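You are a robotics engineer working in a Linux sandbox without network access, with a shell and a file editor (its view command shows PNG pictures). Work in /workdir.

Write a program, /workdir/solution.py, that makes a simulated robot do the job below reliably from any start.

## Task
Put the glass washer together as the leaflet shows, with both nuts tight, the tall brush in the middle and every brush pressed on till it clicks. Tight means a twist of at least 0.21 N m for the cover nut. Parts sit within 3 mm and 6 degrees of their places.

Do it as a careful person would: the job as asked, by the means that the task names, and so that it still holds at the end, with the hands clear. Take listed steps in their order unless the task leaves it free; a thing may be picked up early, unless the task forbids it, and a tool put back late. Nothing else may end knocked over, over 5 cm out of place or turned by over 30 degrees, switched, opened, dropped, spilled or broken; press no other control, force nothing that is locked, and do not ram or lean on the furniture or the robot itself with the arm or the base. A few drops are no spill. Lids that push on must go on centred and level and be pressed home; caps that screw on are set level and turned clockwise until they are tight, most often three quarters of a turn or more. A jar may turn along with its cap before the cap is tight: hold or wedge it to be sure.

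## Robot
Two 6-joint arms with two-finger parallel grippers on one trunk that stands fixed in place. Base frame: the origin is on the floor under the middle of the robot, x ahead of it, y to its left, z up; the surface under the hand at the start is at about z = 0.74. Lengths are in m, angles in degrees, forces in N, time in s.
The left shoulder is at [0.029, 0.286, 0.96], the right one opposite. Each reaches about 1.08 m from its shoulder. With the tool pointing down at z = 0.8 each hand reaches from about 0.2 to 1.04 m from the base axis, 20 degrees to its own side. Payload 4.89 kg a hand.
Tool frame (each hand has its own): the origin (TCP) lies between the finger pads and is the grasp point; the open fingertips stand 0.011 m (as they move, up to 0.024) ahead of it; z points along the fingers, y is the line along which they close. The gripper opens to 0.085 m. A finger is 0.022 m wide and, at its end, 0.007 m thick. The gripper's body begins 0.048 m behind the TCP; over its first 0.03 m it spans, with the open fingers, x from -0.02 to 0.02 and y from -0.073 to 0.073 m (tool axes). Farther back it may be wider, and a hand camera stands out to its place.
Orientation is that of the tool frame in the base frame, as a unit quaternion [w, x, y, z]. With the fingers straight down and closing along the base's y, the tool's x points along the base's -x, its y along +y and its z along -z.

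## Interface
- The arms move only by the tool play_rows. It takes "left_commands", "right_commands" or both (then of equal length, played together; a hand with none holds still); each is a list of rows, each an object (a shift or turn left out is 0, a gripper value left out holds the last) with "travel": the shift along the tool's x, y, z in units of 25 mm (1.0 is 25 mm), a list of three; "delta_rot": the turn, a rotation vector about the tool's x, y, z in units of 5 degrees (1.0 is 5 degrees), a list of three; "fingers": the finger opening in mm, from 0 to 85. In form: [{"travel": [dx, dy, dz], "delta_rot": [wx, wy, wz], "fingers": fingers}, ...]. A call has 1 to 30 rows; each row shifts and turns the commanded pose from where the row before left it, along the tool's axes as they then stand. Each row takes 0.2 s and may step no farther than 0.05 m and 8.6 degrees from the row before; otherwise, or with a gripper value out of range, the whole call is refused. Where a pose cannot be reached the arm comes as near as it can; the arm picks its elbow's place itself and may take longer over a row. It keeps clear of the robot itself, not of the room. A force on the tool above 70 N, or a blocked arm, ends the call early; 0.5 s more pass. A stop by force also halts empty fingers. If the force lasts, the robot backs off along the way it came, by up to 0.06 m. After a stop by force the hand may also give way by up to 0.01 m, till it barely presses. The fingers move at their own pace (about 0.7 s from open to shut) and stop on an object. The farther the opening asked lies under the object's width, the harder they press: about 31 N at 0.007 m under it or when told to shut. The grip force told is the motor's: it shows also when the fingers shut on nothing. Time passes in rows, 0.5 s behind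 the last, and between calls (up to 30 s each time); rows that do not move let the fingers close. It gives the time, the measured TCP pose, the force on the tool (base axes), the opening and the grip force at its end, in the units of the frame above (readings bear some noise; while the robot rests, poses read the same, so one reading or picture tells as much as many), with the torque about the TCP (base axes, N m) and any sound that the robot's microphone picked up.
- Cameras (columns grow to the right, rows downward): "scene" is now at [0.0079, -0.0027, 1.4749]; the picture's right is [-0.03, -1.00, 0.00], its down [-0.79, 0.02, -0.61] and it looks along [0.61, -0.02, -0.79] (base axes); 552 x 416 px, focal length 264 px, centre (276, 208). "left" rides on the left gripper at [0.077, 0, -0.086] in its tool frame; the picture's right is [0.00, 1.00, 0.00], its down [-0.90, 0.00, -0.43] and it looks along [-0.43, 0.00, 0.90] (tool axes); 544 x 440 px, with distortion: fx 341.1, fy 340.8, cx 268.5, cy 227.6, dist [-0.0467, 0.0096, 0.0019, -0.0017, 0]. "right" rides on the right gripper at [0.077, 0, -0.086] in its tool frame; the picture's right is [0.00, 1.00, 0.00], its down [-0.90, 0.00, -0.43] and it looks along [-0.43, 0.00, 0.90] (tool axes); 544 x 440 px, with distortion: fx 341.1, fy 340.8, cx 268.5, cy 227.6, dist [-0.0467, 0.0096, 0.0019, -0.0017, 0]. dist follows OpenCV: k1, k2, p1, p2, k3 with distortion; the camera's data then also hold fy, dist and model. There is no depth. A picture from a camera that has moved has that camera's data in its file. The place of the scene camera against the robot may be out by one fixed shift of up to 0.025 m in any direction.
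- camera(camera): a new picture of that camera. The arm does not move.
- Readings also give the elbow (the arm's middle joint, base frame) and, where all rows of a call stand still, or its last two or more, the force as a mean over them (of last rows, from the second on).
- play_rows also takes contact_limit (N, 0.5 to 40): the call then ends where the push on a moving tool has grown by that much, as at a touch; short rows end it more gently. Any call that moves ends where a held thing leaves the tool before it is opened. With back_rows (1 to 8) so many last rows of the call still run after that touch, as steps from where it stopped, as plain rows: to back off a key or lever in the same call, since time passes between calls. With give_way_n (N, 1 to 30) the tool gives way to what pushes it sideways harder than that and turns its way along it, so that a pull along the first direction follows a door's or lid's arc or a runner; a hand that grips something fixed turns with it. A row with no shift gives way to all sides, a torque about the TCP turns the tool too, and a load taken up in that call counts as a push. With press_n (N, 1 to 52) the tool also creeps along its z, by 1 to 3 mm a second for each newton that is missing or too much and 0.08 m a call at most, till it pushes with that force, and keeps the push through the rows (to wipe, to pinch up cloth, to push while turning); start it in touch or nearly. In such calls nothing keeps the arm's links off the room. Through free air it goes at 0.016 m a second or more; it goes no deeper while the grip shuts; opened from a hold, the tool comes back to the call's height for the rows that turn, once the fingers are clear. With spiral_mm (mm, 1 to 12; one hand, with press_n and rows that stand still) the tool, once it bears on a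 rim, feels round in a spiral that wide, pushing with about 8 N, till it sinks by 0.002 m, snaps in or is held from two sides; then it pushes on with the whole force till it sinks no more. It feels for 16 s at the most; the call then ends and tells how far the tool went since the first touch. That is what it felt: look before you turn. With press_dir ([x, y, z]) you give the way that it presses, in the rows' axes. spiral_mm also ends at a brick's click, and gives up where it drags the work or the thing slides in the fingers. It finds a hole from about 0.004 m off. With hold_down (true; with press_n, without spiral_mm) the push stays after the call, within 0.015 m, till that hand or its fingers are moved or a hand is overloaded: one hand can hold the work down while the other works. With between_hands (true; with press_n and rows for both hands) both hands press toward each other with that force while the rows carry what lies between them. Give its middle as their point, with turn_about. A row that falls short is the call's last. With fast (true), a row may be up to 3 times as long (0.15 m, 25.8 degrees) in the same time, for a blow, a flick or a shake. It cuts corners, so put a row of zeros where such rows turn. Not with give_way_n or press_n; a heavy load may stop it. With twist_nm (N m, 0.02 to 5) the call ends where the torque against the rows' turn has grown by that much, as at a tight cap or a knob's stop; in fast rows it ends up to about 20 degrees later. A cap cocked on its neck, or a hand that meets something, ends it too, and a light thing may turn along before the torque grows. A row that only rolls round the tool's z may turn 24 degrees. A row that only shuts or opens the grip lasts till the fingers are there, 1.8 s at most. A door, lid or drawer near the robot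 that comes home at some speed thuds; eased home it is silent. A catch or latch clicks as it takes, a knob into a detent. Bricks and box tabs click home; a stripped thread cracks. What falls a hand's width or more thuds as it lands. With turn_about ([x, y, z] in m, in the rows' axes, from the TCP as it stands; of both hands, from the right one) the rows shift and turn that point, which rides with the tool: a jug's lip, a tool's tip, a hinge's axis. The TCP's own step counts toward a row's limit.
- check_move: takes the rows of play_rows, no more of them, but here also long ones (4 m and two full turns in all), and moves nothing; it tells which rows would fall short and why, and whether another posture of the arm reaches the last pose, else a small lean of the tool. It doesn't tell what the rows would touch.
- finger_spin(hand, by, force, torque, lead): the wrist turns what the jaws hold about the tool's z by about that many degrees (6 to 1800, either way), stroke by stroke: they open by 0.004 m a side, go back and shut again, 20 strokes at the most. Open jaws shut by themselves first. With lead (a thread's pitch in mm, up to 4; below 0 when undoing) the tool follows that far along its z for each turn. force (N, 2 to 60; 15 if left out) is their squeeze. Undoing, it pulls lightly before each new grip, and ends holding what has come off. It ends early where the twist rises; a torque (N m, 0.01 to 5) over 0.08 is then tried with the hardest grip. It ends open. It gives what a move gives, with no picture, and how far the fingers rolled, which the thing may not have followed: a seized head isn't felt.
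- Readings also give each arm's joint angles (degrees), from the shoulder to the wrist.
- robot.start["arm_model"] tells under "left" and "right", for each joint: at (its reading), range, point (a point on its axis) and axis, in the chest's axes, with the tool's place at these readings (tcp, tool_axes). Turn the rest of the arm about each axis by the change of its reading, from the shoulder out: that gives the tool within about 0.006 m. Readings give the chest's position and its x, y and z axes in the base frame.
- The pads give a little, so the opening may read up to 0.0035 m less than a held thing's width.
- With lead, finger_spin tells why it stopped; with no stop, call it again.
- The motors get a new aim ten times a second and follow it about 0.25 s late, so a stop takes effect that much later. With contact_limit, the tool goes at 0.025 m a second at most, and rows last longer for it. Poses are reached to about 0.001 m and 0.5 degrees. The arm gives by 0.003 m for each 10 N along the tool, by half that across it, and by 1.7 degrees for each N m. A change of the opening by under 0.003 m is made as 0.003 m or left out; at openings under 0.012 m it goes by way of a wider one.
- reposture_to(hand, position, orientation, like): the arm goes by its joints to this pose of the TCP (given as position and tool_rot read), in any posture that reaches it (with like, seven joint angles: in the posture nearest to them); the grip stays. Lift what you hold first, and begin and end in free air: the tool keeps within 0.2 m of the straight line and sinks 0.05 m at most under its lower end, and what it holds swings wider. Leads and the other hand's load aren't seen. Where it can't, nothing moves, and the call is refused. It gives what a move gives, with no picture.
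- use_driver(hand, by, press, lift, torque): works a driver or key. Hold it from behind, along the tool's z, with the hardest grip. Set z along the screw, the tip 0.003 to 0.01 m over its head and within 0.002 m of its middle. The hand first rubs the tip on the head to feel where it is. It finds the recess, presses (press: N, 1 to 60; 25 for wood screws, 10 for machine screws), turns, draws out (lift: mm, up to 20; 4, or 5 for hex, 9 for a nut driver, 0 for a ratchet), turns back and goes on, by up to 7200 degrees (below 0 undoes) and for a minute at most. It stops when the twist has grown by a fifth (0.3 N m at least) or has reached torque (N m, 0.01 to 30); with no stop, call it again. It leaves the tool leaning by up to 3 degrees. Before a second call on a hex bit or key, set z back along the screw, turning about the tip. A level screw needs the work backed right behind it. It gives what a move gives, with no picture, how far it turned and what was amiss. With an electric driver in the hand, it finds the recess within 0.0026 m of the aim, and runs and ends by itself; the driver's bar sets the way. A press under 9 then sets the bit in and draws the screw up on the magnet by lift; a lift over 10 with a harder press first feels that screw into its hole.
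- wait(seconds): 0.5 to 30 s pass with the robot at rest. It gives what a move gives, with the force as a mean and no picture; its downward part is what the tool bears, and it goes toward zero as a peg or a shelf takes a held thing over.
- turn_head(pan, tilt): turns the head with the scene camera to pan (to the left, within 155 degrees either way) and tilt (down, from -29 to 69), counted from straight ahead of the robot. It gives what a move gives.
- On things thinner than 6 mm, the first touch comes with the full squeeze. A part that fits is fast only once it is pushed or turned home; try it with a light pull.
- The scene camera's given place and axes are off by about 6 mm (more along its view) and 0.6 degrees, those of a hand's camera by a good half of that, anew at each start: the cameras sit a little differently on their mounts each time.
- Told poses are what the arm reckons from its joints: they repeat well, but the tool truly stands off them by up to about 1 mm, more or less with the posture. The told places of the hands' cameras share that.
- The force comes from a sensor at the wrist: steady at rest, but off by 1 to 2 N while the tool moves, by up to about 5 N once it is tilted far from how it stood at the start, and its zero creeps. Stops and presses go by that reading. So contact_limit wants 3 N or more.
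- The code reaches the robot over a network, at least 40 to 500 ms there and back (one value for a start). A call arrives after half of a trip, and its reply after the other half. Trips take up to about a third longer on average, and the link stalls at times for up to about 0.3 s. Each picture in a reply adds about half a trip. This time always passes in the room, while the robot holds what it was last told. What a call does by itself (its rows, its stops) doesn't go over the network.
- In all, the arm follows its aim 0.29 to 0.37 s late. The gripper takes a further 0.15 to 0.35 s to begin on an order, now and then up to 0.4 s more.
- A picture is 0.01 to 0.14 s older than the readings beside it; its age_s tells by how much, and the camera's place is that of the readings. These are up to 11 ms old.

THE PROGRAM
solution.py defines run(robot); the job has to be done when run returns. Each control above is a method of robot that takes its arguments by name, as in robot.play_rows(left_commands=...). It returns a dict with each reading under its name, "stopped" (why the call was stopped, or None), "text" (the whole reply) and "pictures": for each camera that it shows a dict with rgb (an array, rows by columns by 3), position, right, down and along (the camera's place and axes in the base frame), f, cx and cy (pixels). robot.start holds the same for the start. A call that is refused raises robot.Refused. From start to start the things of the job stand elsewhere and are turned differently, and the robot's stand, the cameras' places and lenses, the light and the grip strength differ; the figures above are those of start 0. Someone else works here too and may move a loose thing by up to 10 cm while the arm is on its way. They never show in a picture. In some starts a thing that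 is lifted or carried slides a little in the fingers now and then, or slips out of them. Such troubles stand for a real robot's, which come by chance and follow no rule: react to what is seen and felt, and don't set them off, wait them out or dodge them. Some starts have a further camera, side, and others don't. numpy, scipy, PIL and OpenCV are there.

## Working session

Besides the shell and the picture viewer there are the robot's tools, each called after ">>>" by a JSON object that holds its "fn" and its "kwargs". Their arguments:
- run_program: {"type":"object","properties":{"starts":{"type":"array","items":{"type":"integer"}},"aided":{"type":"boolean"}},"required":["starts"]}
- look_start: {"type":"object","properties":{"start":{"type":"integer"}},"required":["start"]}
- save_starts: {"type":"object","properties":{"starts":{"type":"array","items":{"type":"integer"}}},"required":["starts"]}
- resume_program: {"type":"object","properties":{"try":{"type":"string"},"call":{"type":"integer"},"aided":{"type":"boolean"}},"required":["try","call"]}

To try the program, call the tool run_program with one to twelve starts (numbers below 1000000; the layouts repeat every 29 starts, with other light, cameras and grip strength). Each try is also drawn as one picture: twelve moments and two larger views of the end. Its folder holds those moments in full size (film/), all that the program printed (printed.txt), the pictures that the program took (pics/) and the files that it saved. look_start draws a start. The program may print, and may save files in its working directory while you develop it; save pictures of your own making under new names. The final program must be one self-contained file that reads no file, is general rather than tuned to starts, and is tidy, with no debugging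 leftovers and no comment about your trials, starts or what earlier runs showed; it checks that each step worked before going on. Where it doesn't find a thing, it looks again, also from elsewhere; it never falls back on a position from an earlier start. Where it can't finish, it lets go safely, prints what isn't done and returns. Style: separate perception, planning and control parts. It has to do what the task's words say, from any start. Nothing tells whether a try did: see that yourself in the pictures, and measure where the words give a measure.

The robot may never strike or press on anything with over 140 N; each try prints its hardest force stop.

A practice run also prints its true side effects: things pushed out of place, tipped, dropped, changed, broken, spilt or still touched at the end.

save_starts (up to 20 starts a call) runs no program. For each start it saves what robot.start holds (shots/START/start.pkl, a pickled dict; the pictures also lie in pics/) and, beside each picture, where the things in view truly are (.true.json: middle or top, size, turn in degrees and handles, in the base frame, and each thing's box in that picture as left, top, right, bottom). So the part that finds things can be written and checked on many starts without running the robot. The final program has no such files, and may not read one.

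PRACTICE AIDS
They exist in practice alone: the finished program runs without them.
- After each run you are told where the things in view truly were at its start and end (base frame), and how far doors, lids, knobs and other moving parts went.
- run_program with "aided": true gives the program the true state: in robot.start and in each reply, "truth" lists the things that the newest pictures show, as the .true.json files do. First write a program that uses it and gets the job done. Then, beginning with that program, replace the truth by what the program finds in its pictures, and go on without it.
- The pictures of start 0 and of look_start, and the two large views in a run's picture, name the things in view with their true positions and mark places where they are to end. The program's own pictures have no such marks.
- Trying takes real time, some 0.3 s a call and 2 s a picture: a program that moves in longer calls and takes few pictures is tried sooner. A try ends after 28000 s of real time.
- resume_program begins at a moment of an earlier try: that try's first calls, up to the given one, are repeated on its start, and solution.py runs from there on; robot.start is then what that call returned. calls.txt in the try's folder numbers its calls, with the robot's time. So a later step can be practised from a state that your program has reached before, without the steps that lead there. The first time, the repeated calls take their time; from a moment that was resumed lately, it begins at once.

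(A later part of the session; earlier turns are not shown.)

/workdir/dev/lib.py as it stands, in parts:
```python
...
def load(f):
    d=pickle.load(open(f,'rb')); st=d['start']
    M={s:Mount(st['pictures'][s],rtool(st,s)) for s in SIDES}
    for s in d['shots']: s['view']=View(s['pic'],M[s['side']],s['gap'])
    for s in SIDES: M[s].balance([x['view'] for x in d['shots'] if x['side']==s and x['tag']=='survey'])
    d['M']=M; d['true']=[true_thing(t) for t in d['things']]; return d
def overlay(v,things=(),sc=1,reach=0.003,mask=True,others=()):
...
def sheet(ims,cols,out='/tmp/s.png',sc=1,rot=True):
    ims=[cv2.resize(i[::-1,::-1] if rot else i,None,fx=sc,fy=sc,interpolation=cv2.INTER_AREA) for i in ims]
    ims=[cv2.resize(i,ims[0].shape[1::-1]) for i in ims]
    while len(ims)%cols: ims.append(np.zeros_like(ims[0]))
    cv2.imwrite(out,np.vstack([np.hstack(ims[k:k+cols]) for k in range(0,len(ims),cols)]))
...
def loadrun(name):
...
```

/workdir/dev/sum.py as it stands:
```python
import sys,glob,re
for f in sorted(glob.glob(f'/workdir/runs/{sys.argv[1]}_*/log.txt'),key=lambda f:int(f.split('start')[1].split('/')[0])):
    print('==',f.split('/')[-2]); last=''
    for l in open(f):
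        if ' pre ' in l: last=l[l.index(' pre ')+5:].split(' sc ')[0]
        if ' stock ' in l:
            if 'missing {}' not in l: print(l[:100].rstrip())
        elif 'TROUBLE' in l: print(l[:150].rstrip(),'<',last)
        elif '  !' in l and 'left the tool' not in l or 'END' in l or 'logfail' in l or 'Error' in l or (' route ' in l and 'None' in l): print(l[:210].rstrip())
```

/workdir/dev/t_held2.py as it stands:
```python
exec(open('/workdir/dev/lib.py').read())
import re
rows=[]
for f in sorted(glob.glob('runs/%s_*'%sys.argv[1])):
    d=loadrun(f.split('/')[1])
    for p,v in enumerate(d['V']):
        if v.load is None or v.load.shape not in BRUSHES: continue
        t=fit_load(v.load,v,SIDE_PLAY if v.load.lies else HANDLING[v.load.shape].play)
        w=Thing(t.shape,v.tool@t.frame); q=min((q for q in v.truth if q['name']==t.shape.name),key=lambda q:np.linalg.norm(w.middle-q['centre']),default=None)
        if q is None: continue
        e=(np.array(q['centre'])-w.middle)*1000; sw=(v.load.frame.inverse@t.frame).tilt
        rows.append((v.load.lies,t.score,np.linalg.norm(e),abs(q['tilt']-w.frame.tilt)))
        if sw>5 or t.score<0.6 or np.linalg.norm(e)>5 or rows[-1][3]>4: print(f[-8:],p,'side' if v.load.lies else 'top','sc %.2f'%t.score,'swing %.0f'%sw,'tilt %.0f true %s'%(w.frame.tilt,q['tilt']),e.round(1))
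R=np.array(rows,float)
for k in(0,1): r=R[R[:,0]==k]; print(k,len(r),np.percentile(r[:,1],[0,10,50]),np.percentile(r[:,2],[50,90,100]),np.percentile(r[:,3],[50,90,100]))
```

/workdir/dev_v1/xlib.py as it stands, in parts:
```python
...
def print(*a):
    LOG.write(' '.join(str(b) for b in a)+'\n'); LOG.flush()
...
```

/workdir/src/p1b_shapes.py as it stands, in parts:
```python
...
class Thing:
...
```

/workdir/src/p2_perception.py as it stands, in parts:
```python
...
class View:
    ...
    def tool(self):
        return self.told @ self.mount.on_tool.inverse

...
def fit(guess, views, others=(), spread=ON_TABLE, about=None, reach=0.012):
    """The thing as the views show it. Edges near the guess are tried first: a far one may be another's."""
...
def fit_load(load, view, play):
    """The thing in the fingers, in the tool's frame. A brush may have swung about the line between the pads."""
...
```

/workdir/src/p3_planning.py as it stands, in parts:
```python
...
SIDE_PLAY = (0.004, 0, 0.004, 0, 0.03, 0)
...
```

>>> {"fn": "run_program", "kwargs": {"starts": [28,9,15,3,20,21,22,23,24,25,27,13], "aided": true}}

```text
start 28: the program ran to its end; ended at 1287 s after 548 calls; force stops 0; side effects: none; picture: runs/019_start28/film.png
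truly, at the start (base frame, m): glass washer base middle [0.447, -0.1, 0.767], turned -86.0 degrees; brush gear middle [0.645, -0.029, 0.769], turned 93.0 degrees; brush gear middle [0.667, -0.304, 0.769], turned 101.0 degrees; brush gear middle [0.412, -0.261, 0.769], turned 85.0 degrees; gear cover middle [0.517, 0.148, 0.753], turned 0.0 degrees; tall brush middle [0.336, -0.566, 0.766], turned -108.0 degrees; short brush middle [0.498, -0.514, 0.766], turned -137.0 degrees; short brush middle [0.484, -0.385, 0.766], turned 20.0 degrees; short brush middle [0.635, 0.333, 0.766], turned -149.0 degrees; cover nut middle [0.319, -0.365, 0.749], turned 19.0 degrees; cover nut middle [0.667, -0.209, 0.749], turned 78.0 degrees; leaflet middle [0.817, 0.015, 0.873], turned -91.0 degrees
truly, at the end (base frame, m): glass washer base middle [0.447, -0.1, 0.767], turned -86.0 degrees; brush gear middle [0.4, -0.153, 0.789], turned 123.0 degrees; brush gear middle [0.447, -0.1, 0.789], turned 28.0 degrees; brush gear middle [0.493, -0.048, 0.789], turned 116.0 degrees; brush gear middle [0.5, -0.146, 0.789], turned 70.0 degrees; gear cover middle [0.447, -0.101, 0.785], turned -86.0 degrees; tall brush middle [0.447, -0.1, 0.878], turned -75.0 degrees; short brush middle [0.5, -0.146, 0.858], turned -105.0 degrees; short brush middle [0.4, -0.153, 0.858], turned -25.0 degrees; short brush middle [0.493, -0.048, 0.858], turned 120.0 degrees; short brush middle [0.393, -0.054, 0.858], turned 75.0 degrees; cover nut middle [0.441, -0.025, 0.785], turned -6.0 degrees; cover nut middle [0.452, -0.175, 0.785], turned 55.0 degrees

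start 9: the program ran to its end; ended at 1192 s after 511 calls; force stops 0; side effects: none; picture: runs/019_start9/film.png
truly, at the start (base frame, m): glass washer base middle [0.446, 0.037, 0.767], turned -88.0 degrees; brush gear middle [0.327, 0.206, 0.769], turned 6.0 degrees; brush gear middle [0.3, 0.315, 0.769], turned -100.0 degrees; brush gear middle [0.423, -0.148, 0.769], turned 150.0 degrees; brush gear middle [0.298, -0.186, 0.769], turned -124.0 degrees; brush gear middle [0.575, -0.264, 0.769], turned 26.0 degrees; gear cover middle [0.582, 0.273, 0.753], turned -82.0 degrees; tall brush middle [0.532, -0.128, 0.766], turned -171.0 degrees; short brush middle [0.453, -0.373, 0.766], turned -57.0 degrees; short brush middle [0.451, -0.256, 0.766], turned 158.0 degrees; short brush middle [0.628, 0.459, 0.766], turned 78.0 degrees; short brush middle [0.47, 0.459, 0.766], turned 116.0 degrees; cover nut middle [0.669, -0.165, 0.749], turned 45.0 degrees; cover nut middle [0.659, 0.055, 0.749], turned -97.0 degrees; leaflet middle [0.825, 0.161, 0.873], turned -93.0 degrees
truly, at the end (base frame, m): glass washer base middle [0.445, 0.037, 0.767], turned -88.0 degrees; brush gear middle [0.446, 0.038, 0.789], turned 6.0 degrees; brush gear middle [0.398, -0.015, 0.789], turned -85.0 degrees; brush gear middle [0.497, -0.011, 0.789], turned 11.0 degrees; gear cover middle [0.446, 0.037, 0.785], turned -88.0 degrees; tall brush middle [0.446, 0.038, 0.878], turned -171.0 degrees; short brush middle [0.497, -0.011, 0.858], turned -106.0 degrees; short brush middle [0.394, 0.085, 0.858], turned -104.0 degrees; short brush middle [0.493, 0.089, 0.858], turned 119.0 degrees; short brush middle [0.398, -0.015, 0.858], turned 120.0 degrees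; cover nut middle [0.449, -0.038, 0.785], turned -118.0 degrees

start 15: the program ran to its end; ended at 1123 s after 545 calls; force stops 0; side effects: none; picture: runs/019_start15/film.png
truly, at the start (base frame, m): glass washer base middle [0.46, 0.0, 0.767], turned -90.0 degrees; brush gear middle [0.318, 0.173, 0.769], turned -171.0 degrees; brush gear middle [0.288, 0.278, 0.769], turned 51.0 degrees; brush gear middle [0.587, -0.458, 0.769], turned 72.0 degrees; brush gear middle [0.55, -0.308, 0.769], turned 152.0 degrees; brush gear middle [0.664, -0.259, 0.769], turned -95.0 degrees; gear cover middle [0.567, 0.223, 0.753], turned -94.0 degrees; tall brush middle [0.402, -0.182, 0.818], turned -136.0 degrees; short brush middle [0.419, -0.335, 0.766], turned -170.0 degrees; short brush middle [0.518, -0.176, 0.766], turned -48.0 degrees; short brush middle [0.533, 0.448, 0.766], turned -76.0 degrees; short brush middle [0.361, 0.424, 0.766], turned -22.0 degrees; cover nut middle [0.618, 0.079, 0.749], turned 80.0 degrees; cover nut middle [0.673, -0.095, 0.749], turned -10.0 degrees; leaflet middle [0.789, 0.166, 0.873], turned -89.0 degrees
truly, at the end (base frame, m): glass washer base middle [0.46, 0.0, 0.767], turned -90.0 degrees; brush gear middle [0.41, -0.05, 0.789], turned 65.0 degrees; brush gear middle [0.46, 0.0, 0.789], turned 152.0 degrees; brush gear middle [0.509, -0.05, 0.789], turned -110.0 degrees; gear cover middle [0.461, 0.001, 0.785], turned -90.0 degrees; tall brush middle [0.46, 0.0, 0.878], turned -136.0 degrees; short brush middle [0.41, 0.049, 0.858], turned -34.0 degrees; short brush middle [0.509, -0.05, 0.858], turned -104.0 degrees; short brush middle [0.509, 0.049, 0.858], turned 105.0 degrees; short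 brush middle [0.41, -0.05, 0.858], turned 104.0 degrees; cover nut middle [0.46, -0.075, 0.785], turned 60.0 degrees

start 3: the program ran to its end; ended at 1207 s after 510 calls; force stops 0; side effects: none; picture: runs/019_start3/film.png
truly, at the start (base frame, m): glass washer base middle [0.561, 0.066, 0.767], turned -89.0 degrees; brush gear middle [0.448, 0.268, 0.769], turned 52.0 degrees; brush gear middle [0.44, 0.429, 0.769], turned 92.0 degrees; brush gear middle [0.614, -0.177, 0.769], turned -164.0 degrees; brush gear middle [0.404, 0.03, 0.769], turned 156.0 degrees; brush gear middle [0.695, -0.342, 0.769], turned 47.0 degrees; gear cover middle [0.678, 0.277, 0.753], turned -89.0 degrees; tall brush middle [0.471, -0.143, 0.766], turned -114.0 degrees; short brush middle [0.532, -0.376, 0.766], turned -144.0 degrees; short brush middle [0.721, -0.231, 0.766], turned -176.0 degrees; short brush middle [0.743, 0.465, 0.766], turned -167.0 degrees; short brush middle [0.566, 0.504, 0.766], turned 88.0 degrees; cover nut middle [0.757, -0.045, 0.749], turned 179.0 degrees; cover nut middle [0.659, -0.101, 0.749], turned -101.0 degrees; leaflet middle [0.917, 0.126, 0.873], turned -87.0 degrees
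truly, at the end (base frame, m): glass washer base middle [0.56, 0.066, 0.767], turned -89.0 degrees; brush gear middle [0.56, 0.066, 0.789], turned 52.0 degrees; brush gear middle [0.611, 0.018, 0.789], turned 78.0 degrees; brush gear middle [0.512, 0.016, 0.789], turned -174.0 degrees; gear cover middle [0.56, 0.066, 0.785], turned -89.0 degrees; tall brush middle [0.56, 0.066, 0.878], turned -90.0 degrees; short brush middle [0.611, 0.018, 0.858], turned -104.0 degrees; short brush middle [0.608, 0.116, 0.858], turned -75.0 degrees; short brush middle [0.509, 0.115, 0.858], turned 75.0 degrees; short brush middle [0.512, 0.016, 0.858], turned 104.0 degrees; cover nut middle [0.561, -0.009, 0.785], turned -127.0 degrees

start 20: the program ran to its end; ended at 1226 s after 517 calls; force stops 0; side effects: none; picture: runs/019_start20/film.png
truly, at the start (base frame, m): glass washer base middle [0.453, 0.042, 0.767], turned -16.0 degrees; brush gear middle [0.513, 0.487, 0.769], turned 105.0 degrees; brush gear middle [0.358, 0.319, 0.769], turned -173.0 degrees; brush gear middle [0.638, -0.149, 0.769], turned 44.0 degrees; brush gear middle [0.366, -0.411, 0.769], turned -147.0 degrees; brush gear middle [0.486, -0.146, 0.769], turned 64.0 degrees; gear cover middle [0.591, 0.284, 0.753], turned -173.0 degrees; tall brush middle [0.664, -0.435, 0.766], turned -33.0 degrees; short brush middle [0.343, -0.244, 0.766], turned -171.0 degrees; short brush middle [0.49, -0.263, 0.766], turned 176.0 degrees; short brush middle [0.756, 0.438, 0.766], turned 175.0 degrees; short brush middle [0.357, 0.485, 0.766], turned 156.0 degrees; cover nut middle [0.598, -0.292, 0.749], turned -33.0 degrees; cover nut middle [0.622, 0.034, 0.749], turned 68.0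 degrees; leaflet middle [0.818, 0.114, 0.873], turned -86.0 degrees
truly, at the end (base frame, m): glass washer base middle [0.453, 0.042, 0.767], turned -16.0 degrees; brush gear middle [0.514, 0.076, 0.789], turned 105.0 degrees; brush gear middle [0.392, 0.008, 0.789], turned -173.0 degrees; brush gear middle [0.487, -0.019, 0.789], turned -2.0 degrees; brush gear middle [0.453, 0.042, 0.789], turned -148.0 degrees; gear cover middle [0.453, 0.042, 0.785], turned 164.0 degrees; tall brush middle [0.453, 0.042, 0.878], turned -88.0 degrees; short brush middle [0.418, 0.103, 0.858], turned -119.0 degrees; short brush middle [0.514, 0.076, 0.858], turned -89.0 degrees; short brush middle [0.487, -0.019, 0.858], turned 59.0 degrees; short brush middle [0.392, 0.008, 0.858], turned 90.0 degrees; cover nut middle [0.525, 0.021, 0.785], turned 5.0 degrees; cover nut middle [0.381, 0.063, 0.785], turned 100.0 degrees

start 21: the program ran to its end; ended at 1272 s after 529 calls; force stops 0; side effects: none; picture: runs/019_start21/film.png
truly, at the start (base frame, m): glass washer base middle [0.398, 0.151, 0.767], turned 80.0 degrees; brush gear middle [0.404, 0.395, 0.769], turned -88.0 degrees; brush gear middle [0.616, 0.067, 0.769], turned 91.0 degrees; brush gear middle [0.793, -0.21, 0.769], turned 148.0 degrees; brush gear middle [0.547, -0.094, 0.769], turned 50.0 degrees; brush gear middle [0.376, -0.149, 0.769], turned 165.0 degrees; gear cover middle [0.625, 0.266, 0.753], turned -91.0 degrees; tall brush middle [0.651, -0.376, 0.766], turned 158.0 degrees; short brush middle [0.412, -0.379, 0.766], turned 69.0 degrees; short brush middle [0.543, -0.261, 0.766], turned 5.0 degrees; short brush middle [0.768, 0.419, 0.766], turned -92.0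 degrees; short brush middle [0.527, 0.441, 0.766], turned -144.0 degrees; cover nut middle [0.639, -0.174, 0.749], turned -83.0 degrees; cover nut middle [0.691, -0.033, 0.749], turned -109.0 degrees; leaflet middle [0.835, 0.074, 0.873], turned -91.0 degrees
truly, at the end (base frame, m): glass washer base middle [0.397, 0.151, 0.767], turned 80.0 degrees; brush gear middle [0.34, 0.111, 0.789], turned -73.0 degrees; brush gear middle [0.397, 0.151, 0.789], turned 92.0 degrees; brush gear middle [0.437, 0.094, 0.789], turned -3.0 degrees; brush gear middle [0.455, 0.191, 0.789], turned -180.0 degrees; gear cover middle [0.397, 0.152, 0.785], turned -100.0 degrees; tall brush middle [0.397, 0.151, 0.878], turned -90.0 degrees; short brush middle [0.34, 0.111, 0.858], turned -77.0 degrees; short brush middle [0.358, 0.209, 0.858], turned -120.0 degrees; short brush middle [0.437, 0.094, 0.858], turned 60.0 degrees; short brush middle [0.455, 0.191, 0.858], turned 104.0 degrees; cover nut middle [0.384, 0.078, 0.785], turned -104.0 degrees; cover nut middle [0.411, 0.225, 0.785], turned -130.0 degrees

start 22: the program ran to its end; ended at 1219 s after 545 calls; force stops 0; side effects: none; picture: runs/019_start22/film.png
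truly, at the start (base frame, m): glass washer base middle [0.477, 0.056, 0.767], turned 174.0 degrees; brush gear middle [0.615, -0.132, 0.769], turned 11.0 degrees; brush gear middle [0.512, -0.199, 0.769], turned 5.0 degrees; gear cover middle [0.62, 0.275, 0.753], turned -87.0 degrees; tall brush middle [0.388, -0.107, 0.766], turned -172.0 degrees; short brush middle [0.559, -0.441, 0.766], turned 29.0 degrees; short brush middle [0.638, -0.279, 0.766], turned -80.0 degrees; short brush middle [0.708, 0.439, 0.766], turned 73.0 degrees; short brush middle [0.517, 0.441, 0.766], turned 172.0 degrees; cover nut middle [0.507, -0.088, 0.749], turned 55.0 degrees; cover nut middle [0.632, 0.06, 0.749], turned 26.0 degrees; leaflet middle [0.843, 0.12, 0.873], turned -89.0 degrees
truly, at the end (base frame, m): glass washer base middle [0.477, 0.056, 0.767], turned 174.0 degrees; brush gear middle [0.423, 0.012, 0.789], turned 134.0 degrees; brush gear middle [0.477, 0.056, 0.789], turned 14.0 degrees; brush gear middle [0.521, 0.001, 0.789], turned -150.0 degrees; brush gear middle [0.532, 0.1, 0.789], turned 21.0 degrees; gear cover middle [0.477, 0.056, 0.785], turned -6.0 degrees; tall brush middle [0.477, 0.056, 0.878], turned -86.0 degrees; short brush middle [0.521, 0.001, 0.858], turned -110.0 degrees; short brush middle [0.532, 0.1, 0.858], turned -69.0 degrees; short brush middle [0.433, 0.11, 0.858], turned 61.0 degrees; short brush middle [0.423, 0.012, 0.858], turned 105.0 degrees; cover nut middle [0.402, 0.064, 0.785], turned 48.0 degrees

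start 23: the program ran to its end; ended at 1288 s after 557 calls; force stops 0; side effects: none; picture: runs/019_start23/film.png
truly, at the start (base frame, m): glass washer base middle [0.567, 0.059, 0.767], turned -93.0 degrees; brush gear middle [0.411, 0.157, 0.769], turned 98.0 degrees; brush gear middle [0.456, 0.287, 0.769], turned 128.0 degrees; brush gear middle [0.574, -0.109, 0.769], turned -57.0 degrees; brush gear middle [0.399, 0.003, 0.769], turned 171.0 degrees; gear cover middle [0.627, 0.32, 0.753], turned -92.0 degrees; tall brush middle [0.776, -0.27, 0.766], turned 146.0 degrees; short brush middle [0.572, -0.29, 0.766], turned 100.0 degrees; short brush middle [0.662, 0.502, 0.766], turned -125.0 degrees; short brush middle [0.379, 0.433, 0.766], turned -88.0 degrees; cover nut middle [0.736, 0.021, 0.749], turned 158.0 degrees; cover nut middle [0.857, -0.105, 0.749], turned -33.0 degrees; leaflet middle [0.91, 0.176, 0.873], turned -86.0 degrees
truly, at the end (base frame, m): glass washer base middle [0.566, 0.06, 0.767], turned -93.0 degrees; brush gear middle [0.566, 0.06, 0.789], turned 98.0 degrees; brush gear middle [0.513, 0.013, 0.789], turned 143.0 degrees; brush gear middle [0.613, 0.007, 0.789], turned 141.0 degrees; brush gear middle [0.618, 0.106, 0.789], turned 66.0 degrees; gear cover middle [0.566, 0.06, 0.785], turned -93.0 degrees; tall brush middle [0.566, 0.06, 0.878], turned -90.0 degrees; short brush middle [0.618, 0.106, 0.858], turned -63.0 degrees; short brush middle [0.513, 0.013, 0.858], turned -82.0 degrees; short brush middle [0.613, 0.007, 0.858], turned 57.0 degrees; short brush middle [0.519, 0.112, 0.858], turned 82.0 degrees; cover nut middle [0.561, -0.015, 0.785], turned 133.0 degrees

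start 24: the program ran to its end; ended at 1266 s after 589 calls; force stops 0; side effects: none; picture: runs/019_start24/film.png
truly, at the start (base frame, m): glass washer base middle [0.49, 0.048, 0.767], turned -92.0 degrees; brush gear middle [0.366, 0.214, 0.769], turned -158.0 degrees; brush gear middle [0.333, 0.043, 0.769], turned -173.0 degrees; brush gear middle [0.764, -0.183, 0.769], turned -160.0 degrees; brush gear middle [0.694, -0.341, 0.769], turned -55.0 degrees; brush gear middle [0.393, -0.15, 0.769], turned 54.0 degrees; gear cover middle [0.608, 0.265, 0.753], turned -95.0 degrees; tall brush middle [0.565, -0.133, 0.766], turned 36.0 degrees; short brush middle [0.45, -0.351, 0.766], turned -70.0 degrees; short brush middle [0.562, -0.232, 0.766], turned -140.0 degrees; short brush middle [0.573, 0.464, 0.766], turned 10.0 degrees; short brush middle [0.392, 0.348, 0.766], turned -96.0 degrees; cover nut middle [0.676, 0.029, 0.749], turned -145.0 degrees; cover nut middle [0.619, 0.098, 0.749], turned -8.0 degrees; leaflet middle [0.856, 0.114, 0.873], turned -96.0 degrees
truly, at the end (base frame, m): glass washer base middle [0.489, 0.048, 0.767], turned -92.0 degrees; brush gear middle [0.489, 0.049, 0.789], turned -158.0 degrees; brush gear middle [0.537, -0.003, 0.789], turned 169.0 degrees; brush gear middle [0.439, 0.001, 0.789], turned -40.0 degrees; brush gear middle [0.54, 0.096, 0.789], turned 68.0 degrees; gear cover middle [0.49, 0.048, 0.785], turned -92.0 degrees; tall brush middle [0.489, 0.049, 0.878], turned -89.0 degrees; short brush middle [0.439, 0.001, 0.858], turned -75.0 degrees; short brush middle [0.537, -0.003, 0.858], turned -42.0 degrees; short brush middle [0.54, 0.096, 0.858], turned 109.0 degrees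; short brush middle [0.442, 0.099, 0.858], turned 77.0 degrees; cover nut middle [0.487, -0.027, 0.785], turned -30.0 degrees

start 25: the program ran to its end; ended at 1239 s after 569 calls; force stops 0; side effects: none; picture: runs/019_start25/film.png
truly, at the start (base frame, m): glass washer base middle [0.419, 0.017, 0.767], turned 90.0 degrees; brush gear middle [0.422, 0.205, 0.769], turned 42.0 degrees; brush gear middle [0.491, 0.451, 0.769], turned -9.0 degrees; brush gear middle [0.648, -0.2, 0.769], turned -167.0 degrees; brush gear middle [0.61, 0.014, 0.769], turned -152.0 degrees; brush gear middle [0.357, -0.217, 0.769], turned -45.0 degrees; gear cover middle [0.62, 0.275, 0.753], turned -87.0 degrees; tall brush middle [0.408, -0.338, 0.766], turned 52.0 degrees; short brush middle [0.571, -0.454, 0.766], turned -42.0 degrees; short brush middle [0.529, -0.253, 0.766], turned -170.0 degrees; short brush middle [0.682, 0.428, 0.766], turned -17.0 degrees; short brush middle [0.367, 0.323, 0.766], turned 156.0 degrees; cover nut middle [0.503, -0.135, 0.749], turned -162.0 degrees; cover nut middle [0.695, -0.003, 0.749], turned 103.0 degrees; leaflet middle [0.873, 0.042, 0.873], turned -90.0 degrees
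truly, at the end (base frame, m): glass washer base middle [0.418, 0.017, 0.767], turned 91.0 degrees; brush gear middle [0.418, 0.016, 0.789], turned -11.0 degrees; brush gear middle [0.369, -0.033, 0.789], turned -151.0 degrees; brush gear middle [0.468, -0.032, 0.789], turned -167.0 degrees; brush gear middle [0.467, 0.066, 0.789], turned -36.0 degrees; gear cover middle [0.418, 0.017, 0.785], turned -89.0 degrees; tall brush middle [0.418, 0.016, 0.878], turned -90.0 degrees; short brush middle [0.468, -0.032, 0.858], turned -104.0 degrees; short brush middle [0.368, 0.066, 0.858], turned -105.0 degrees; short brush middle [0.467, 0.066, 0.858], turned 105.0 degrees; short brush middle [0.369, -0.033, 0.858], turned 105.0 degrees; cover nut middle [0.418, -0.058, 0.785], turned 178.0 degrees; cover nut middle [0.417, 0.092, 0.785], turned 85.0 degrees

start 27: the program ran to its end; ended at 1275 s after 523 calls; force stops 0; side effects: none; picture: runs/019_start27/film.png
truly, at the start (base frame, m): glass washer base middle [0.465, 0.064, 0.767], turned -93.0 degrees; brush gear middle [0.407, 0.287, 0.769], turned -71.0 degrees; brush gear middle [0.297, 0.285, 0.769], turned -103.0 degrees; brush gear middle [0.316, -0.088, 0.769], turned 4.0 degrees; brush gear middle [0.354, -0.197, 0.769], turned 133.0 degrees; brush gear middle [0.308, -0.318, 0.769], turned -22.0 degrees; gear cover middle [0.57, 0.275, 0.753], turned -87.0 degrees; tall brush middle [0.602, -0.197, 0.766], turned -25.0 degrees; short brush middle [0.469, -0.422, 0.766], turned 156.0 degrees; short brush middle [0.64, 0.094, 0.766], turned -115.0 degrees; short brush middle [0.579, 0.453, 0.766], turned 71.0 degrees; short brush middle [0.329, 0.406, 0.766], turned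 172.0 degrees; cover nut middle [0.478, -0.075, 0.749], turned -78.0 degrees; cover nut middle [0.548, -0.107, 0.749], turned 164.0 degrees; leaflet middle [0.814, 0.055, 0.873], turned -93.0 degrees
truly, at the end (base frame, m): glass washer base middle [0.465, 0.064, 0.767], turned -93.0 degrees; brush gear middle [0.464, 0.064, 0.789], turned -71.0 degrees; brush gear middle [0.516, 0.11, 0.789], turned 19.0 degrees; brush gear middle [0.412, 0.017, 0.789], turned 149.0 degrees; brush gear middle [0.512, 0.011, 0.789], turned -54.0 degrees; gear cover middle [0.465, 0.063, 0.785], turned -93.0 degrees; tall brush middle [0.464, 0.064, 0.878], turned -91.0 degrees; short brush middle [0.512, 0.011, 0.858], turned 118.0 degrees; short brush middle [0.412, 0.017, 0.858], turned 104.0 degrees; short brush middle [0.418, 0.116, 0.858], turned 74.0 degrees; short brush middle [0.516, 0.11, 0.858], turned 105.0 degrees; cover nut middle [0.461, -0.011, 0.785], turned -172.0 degrees

start 13: the program ran to its end; ended at 1221 s after 500 calls; force stops 0; side effects: none; picture: runs/019_start13/film.png
truly, at the start (base frame, m): glass washer base middle [0.623, -0.053, 0.767], turned -96.0 degrees; brush gear middle [0.446, 0.151, 0.769], turned -12.0 degrees; brush gear middle [0.415, -0.087, 0.769], turned -9.0 degrees; brush gear middle [0.456, 0.025, 0.769], turned -114.0 degrees; gear cover middle [0.62, 0.176, 0.753], turned -92.0 degrees; tall brush middle [0.399, -0.433, 0.766], turned -17.0 degrees; short brush middle [0.597, -0.524, 0.766], turned -31.0 degrees; short brush middle [0.792, -0.312, 0.766], turned 114.0 degrees; short brush middle [0.673, 0.356, 0.798], turned -64.0 degrees; short brush middle [0.426, 0.315, 0.766],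 turned 23.0 degrees; cover nut middle [0.599, -0.304, 0.749], turned -44.0 degrees; cover nut middle [0.7, -0.436, 0.749], turned -13.0 degrees; leaflet middle [0.848, 0.042, 0.873], turned -88.0 degrees
truly, at the end (base frame, m): glass washer base middle [0.622, -0.053, 0.767], turned -96.0 degrees; brush gear middle [0.667, -0.107, 0.789], turned 51.0 degrees; brush gear middle [0.623, -0.053, 0.789], turned -14.0 degrees; brush gear middle [0.677, -0.009, 0.789], turned 2.0 degrees; brush gear middle [0.569, -0.097, 0.789], turned -114.0 degrees; gear cover middle [0.621, -0.053, 0.785], turned -96.0 degrees; tall brush middle [0.623, -0.053, 0.878], turned -90.0 degrees; short brush middle [0.569, -0.097, 0.858], turned -75.0 degrees; short brush middle [0.677, -0.009, 0.858], turned -74.0 degrees; short brush middle [0.578, 0.002, 0.858], turned -94.0 degrees; short brush middle [0.667, -0.107, 0.858], turned 71.0 degrees; cover nut middle [0.63, 0.022, 0.785], turned -67.0 degrees; cover nut middle [0.615, -0.127, 0.785], turned -35.0 degrees
```

```bash
cd /workdir; python dev/sum.py 019 | sed 's/did not get there: stopped in//; s/the commanded pose.*</ </' | cut -c1-170; echo; grep -c " spiral " runs/019_*/log.txt | tr '\n' ' ' | sed 's/runs\/019_start//g; s/\/log.txt//g'; echo; grep -H " pre .* -\?1[08]\. *0\.\] op" runs/019_*/log.txt | cut -c10-130
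```

```text
== 019_start3
[311 c191 p42] TROUBLE the nut is not where it was seen < R nut [0.658, -0.102, 0.748] moved [0. 0.]
[1206 c510 p82] END todo [] real 1073 cpu 116
== 019_start9
[286 c171 p38] TROUBLE the cover was not gripped < L cover [0.582, 0.273, 0.753] moved [-0.6  0.1]
[1191 c511 p81] END todo [] real 1022 cpu 106
== 019_start13
[1004 c370 p60] TROUBLE the left hand  row 25 (left hand): the held thing left the tool;  < L short brush [0.427, 0.315, 0.766] moved [ 0.4 -0.6]
[1220 c500 p80] END todo [] real 1077 cpu 106
== 019_start15
[884 c399 p75] TROUBLE the short brush is not where it was seen < R short brush [0.404, -0.332, 0.766] moved [-14.8   2.8]
[1122 c545 p96] END todo [] real 983 cpu 104
== 019_start20
[242 c150 p34] TROUBLE the gear is not where it was seen < R gear [0.624, -0.14, 0.769] moved [-14.   10.2]
[1226 c517 p81] END todo [] real 1095 cpu 113
== 019_start21
[244 c139 p32] TROUBLE the gear does not sit in the fingers as it should < R gear [0.547, -0.094, 0.769] moved [0.4 0.6]
[1271 c529 p83] END todo [] real 1087 cpu 107
== 019_start22
[125 c73 p19] TROUBLE the left hand  row 13 (left hand): the held thing left the tool;  < L gear [0.402, 0.221, 0.769] moved [ 0.1 -0.4]
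[900 c367 p67] TROUBLE the right hand  row 15 (right hand): the held thing left the tool;  < R short brush [0.56, -0.44, 0.766] moved [-0.2  0.4]
[1218 c545 p92] END todo [] real 1119 cpu 129
== 019_start23
[291 c174 p38] TROUBLE the cover was not gripped < L cover [0.627, 0.321, 0.753] moved [ 0.1 -1. ]
[958 c374 p66] TROUBLE the right hand  row 12 (right hand): the held thing left the tool;  < R short brush [0.445, -0.359, 0.766] moved [1.  0.9]
[1287 c557 p91] END todo [] real 1093 cpu 123
== 019_start24
[1028 c436 p69] TROUBLE the short brush is not where it was seen < R short brush [0.562, -0.233, 0.766] moved [0. 0.]
[1107 c485 p80] TROUBLE the short brush has swung round between the pads < R short brush [0.536, -0.325, 0.766] moved [-0.4 -0.3]
[1265 c589 p101] END todo [] real 1106 cpu 129
== 019_start25
[113 c65 p18] TROUBLE the gear is not where it was seen < L gear [0.422, 0.205, 0.769] moved [0. 0.]
[172 c108 p29] TROUBLE the left hand has lost the gear < L gear [0.491, 0.452, 0.769] moved [-0.  -0.2]
[1238 c569 p100] END todo [] real 1113 cpu 123
== 019_start27
[1135 c442 p69] TROUBLE the short brush has swung round between the pads < R short brush [0.468, -0.422, 0.766] moved [ 0.2 -0.3]
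[1274 c523 p82] END todo [] real 1084 cpu 102
== 019_start28
[999 c373 p62] TROUBLE the short brush does not sit in the fingers as it should < R short brush [0.484, -0.385, 0.766] moved [-0.4  0.4]
[1012 c380 p62] TROUBLE the right hand  row 13 (right hand): the held thing left the tool;  < R short brush [0.484, -0.385, 0.766] moved [-0.4  0.4]
[1286 c548 p91] END todo [] real 1110 cpu 106

13:0 15:0 20:0 21:0 22:0 23:0 24:0 25:0 27:0 28:0 3:0 9:0 
start15/log.txt:[286 c199 p50] pre L gear [0.288, 0.278, 0.769] moved [-0.1  0.1] sc 1.00/0.93 ang [  0. -10.   0.] op 40
start27/log.txt:[216 c129 p30] pre L gear [0.295, 0.284, 0.769] moved [-0.3 -0.8] sc 1.00/0.91 ang [  0. -10.   0.] op 40
start27/log.txt:[246 c150 p34] pre R gear [0.308, -0.318, 0.769] moved [0.8 0.2] sc 1.00/0.93 ang [  0. -10.   0.] op 40 
start28/log.txt:[564 c239 p48] pre R nut [0.319, -0.366, 0.748] moved [0.1 0.7] sc 0.95/1.00 ang [  0. -10.   0.] op 46 T
start9/log.txt:[246 c147 p34] pre L gear [0.3, 0.315, 0.769] moved [ 0.3 -0.5] sc 1.00/0.96 ang [  0. -10.   0.] op 40 TR
```

```bash
cd /workdir && for s in 9 23; do grep -A6 "pre L cover" runs/019_start$s/log.txt | grep "pre\|TROUBLE" | cut -c1-150; done; for s in 21 25 24 27 28; do echo "== $s"; grep -v " route \| stock " runs/019_start$s/log.txt | grep -B2 -A3 "TROUBLE the \(gear does\|short brush has\|short brush does\|left hand has\)" | grep -v washer| cut -c1-190; done
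```

```text
[278 c167 p38] pre L cover [0.582, 0.273, 0.753] moved [-0.6  0.1] sc 0.97/0.83 ang [-82.   0.   0.] op 34 TRUE d=[ 0.3 -0.1  0. ] tilt 0
[286 c171 p38] TROUBLE the cover was not gripped
[343 c208 p48] pre L cover [0.525, 0.284, 0.753] moved [0.  0.6] sc 0.97/0.83 ang [-80.   0.   0.] op 34 TRUE d=[ 0.3 -0.8  0. ] tilt 0
[282 c169 p38] pre L cover [0.627, 0.321, 0.753] moved [ 0.1 -1. ] sc 0.94/0.81 ang [88.  0.  0.] op 34 TRUE d=[-0.1 -0.7  0. ] tilt 0
[291 c174 p38] TROUBLE the cover was not gripped
[351 c211 p48] pre L cover [0.566, 0.318, 0.753] moved [ 0.4 -0.3] sc 0.97/0.84 ang [-90.   0.   0.] op 34 TRUE d=[ 0.4 -1.5  0. ] tilt 0
== 21
[239 c135 p31] gripped R [-0.6  0.1 37.6] ax [ -0.3   0.2 -57.3] sc 0.85/0.63 gap 18.0 TRUE d=[-0.9 -0.4  0. ] tilt 0
[244 c139 p32] held R [15.7 -0.  42. ] ax [ -0.3   0.2 -57.3] d [16.3 -0.1  4.4] sc 0.33/0.72 gap 10.8 TRUE d=[ 30.3 -17.2 -19.1] tilt 37 at [0.44, 0.09, 0.84, -30.05, 0.28, 0.22]
[244 c139 p32] TROUBLE the gear does not sit in the fingers as it should
[312 c180 p42] pre L gear [0.545, 0.023, 0.769] moved [-0.1  0.1] sc 1.00/1.00 ang [0. 0. 0.] op 40 TRUE d=[ 0.4 -0.4  0. ] tilt 0
[319 c185 p43] gripped L [-0.2  0.1 37.6] ax [  0.1   0.  -57.3] sc 0.86/0.64 gap 17.6 TRUE d=[0.6 0.1 0. ] tilt 0
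== 25
[165 c102 p28] pre L gear [0.491, 0.452, 0.769] moved [-0.  -0.2] sc 0.93/1.00 ang [0. 0. 0.] op 40 TRUE d=[ 0.  -0.8  0. ] tilt 0
[171 c107 p29] gripped L [ 0.7 -0.1 36.6] ax [ -0.3  -0.1 -57.3] sc 0.89/0.63 gap 17.5 TRUE d=[ 0.2 -0.3  0. ] tilt 0
[172 c108 p29] TROUBLE the left hand has lost the gear
[253 c169 p47] pre L gear [0.491, 0.452, 0.769] moved [-0.3  0. ] sc 0.93/1.00 ang [0. 0. 0.] op 40 TRUE d=[-0.6 -0.1  0. ] tilt 0
[258 c174 p48] gripped L [ 0.1  0.  37. ] ax [  0.   -0.  -57.3] sc 0.93/0.63 gap 17.5 TRUE d=[-0.6 -0.8  0. ] tilt 0
== 24
[1079 c473 p79] pre R short brush [0.536, -0.325, 0.766] moved [-0.4 -0.3] sc 0.92/0.71 ang [-124.    0.    0.] op 72 TRUE d=[-0.   0.9  0. ] tilt 90
[1107 c485 p80] held R [43.1 -0.1 -2.9] ax [-53.9   0.1  19.5] d [-2.2  0.  -5. ] sc 0.97/0.39 gap 51.3 TRUE d=[ 1.1  0.7 -0.7] tilt 66 at [0.66, 0.07, 0.82, 89.68, 45.02, 0.33]
[1107 c485 p80] TROUBLE the short brush has swung round between the pads
[1189 c552 p98] pre L short brush [0.652, 0.076, 0.766] moved [-0.5 -0.9] sc 0.88/0.71 ang [89.  0.  0.] op 72 TRUE d=[-0.8 -0.4 -1. ] tilt 90
[1220 c563 p99] held L [43.7  0.   3.1] ax [-57.3  -0.   -0.5] d [-1.2 -0.   0.8] sc 0.91/0.24 gap 50.8 TRUE d=[-0.6 -0.1  0.1] tilt 45 at [0.7, -0.03, 0.82, -90.0, 44.85, 0.05]
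== 27
[1114 c431 p68] pre R short brush [0.468, -0.422, 0.766] moved [ 0.2 -0.3] sc 0.89/0.71 ang [152.   0.   0.] op 72 TRUE d=[1.1 0.  0. ] tilt 90
[1135 c442 p69] held R [ 36.9  -3.1 -23.4] ax [-46.   4.  34.] d [ -8.    0.  -25.6] sc 0.69/0.21 gap 49.3 TRUE d=[  0.8   7.  -16.6] tilt 46 at [0.62, 0.07, 0.82, 84.36, 45.05, 3.97]
[1135 c442 p69] TROUBLE the short brush has swung round between the pads
[1193 c485 p79] pre L short brush [0.656, 0.069, 0.766] moved [ 0.6 -0.7] sc 0.94/0.70 ang [84.  0.  0.] op 72 TRUE d=[1.  0.2 0. ] tilt 90
[1226 c497 p80] held L [45.2 -0.1  1.3] ax [-57.3   0.1   0.2] d [ 0.4  0.  -1. ] sc 0.91/0.25 gap 50.9 TRUE d=[ 0.3 -0.4  0.1] tilt 46 at [0.66, 0.01, 0.82, -90.16, 44.91, 0.16]
== 28
[979 c363 p61] pre R short brush [0.484, -0.385, 0.766] moved [-0.4  0.4] sc 0.95/0.70 ang [20.  0.  0.] op 72 TRUE d=[ 0.3 -0.   0. ] tilt 90
[999 c373 p62] held R [ 50.   -0.2 -10.9] ax [-56.7   0.3  -7.9] d [  5.4  -0.  -12.9] sc 0.35/0.22 gap 44.4 TRUE d=[  0.3   2.2 -59.1] tilt 70 at [0.62, -0.09, 0.82, 89.61, 45.16, 0.18]
[999 c373 p62] TROUBLE the short brush does not sit in the fingers as it should
[1012 c380 p62]   ! stopped in row 13 (right hand): the held thing left the tool; the commanded pose is now the measured one | heard None  ['right_commands']
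[1012 c380 p62] TROUBLE the right hand did not get there: stopped in row 13 (right hand): the held thing left the tool; the commanded pose is now the measured one
```

```bash
cd /workdir && cat > /tmp/a.py <<'E'
exec(open('/workdir/dev/lib.py').read())
ims=[]
for run,ps in (('019_start27',(69,80)),('019_start28',(62,))):
    d=loadrun(run)
    for p in ps:
        v=d['V'][p]
        t=fit_load(v.load,v,SIDE_PLAY); n=fit(Thing(v.load.shape,v.tool@v.load.frame),[v],spread=SIDE_PLAY,about=v.tool); print(run,p,n.score,n.seen,t.score,t.seen)
        ims.append(overlay(v,[Thing(v.load.shape,v.tool@v.load.frame)],reach=0.006))
        if p==69: ims.append(overlay(v,[Thing(t.shape,v.tool@t.frame)],reach=0.002))
sheet(ims,2,rot=False)
E
python /tmp/a.py; python dev/t_held2.py 019
```

```text
019_start27 69 0.36 0.27472527472527475 0.6875 0.21052631578947367
019_start27 80 0.9130434782608695 0.25274725274725274 0.9130434782608695 0.25274725274725274
019_start28 62 0.0 0.17391304347826086 0.35 0.2222222222222222
_start13 75 side sc 0.82 swing 2 tilt 47 true 53 [-0.4  1.3 -1. ]
_start21 82 top sc 0.89 swing 0 tilt 0 true 1 [ 2.2 -0.5 -5.3]
_start24 80 side sc 0.97 swing 20 tilt 65 true 66 [ 1.1  0.7 -0.7]
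_start27 69 side sc 0.69 swing 36 tilt 81 true 46 [  0.8   7.  -16.6]
_start28 62 side sc 0.35 swing 8 tilt 37 true 70 [  0.3   2.2 -59.1]
_start28 90 top sc 0.57 swing 0 tilt 1 true 1 [ 1.   0.3 -0.5]
9_start9 80 top sc 0.59 swing 0 tilt 0 true 1 [ 0.6  0.8 -1.7]
0 60 [0.5676 0.6857 0.8296] [1.6849 2.7495 5.774 ] [0.484  0.9018 2.5823]
1 61 [0.35   0.7778 0.875 ] [ 1.4681  2.6159 59.103 ] [ 0.96    1.9686 35.2301]
```

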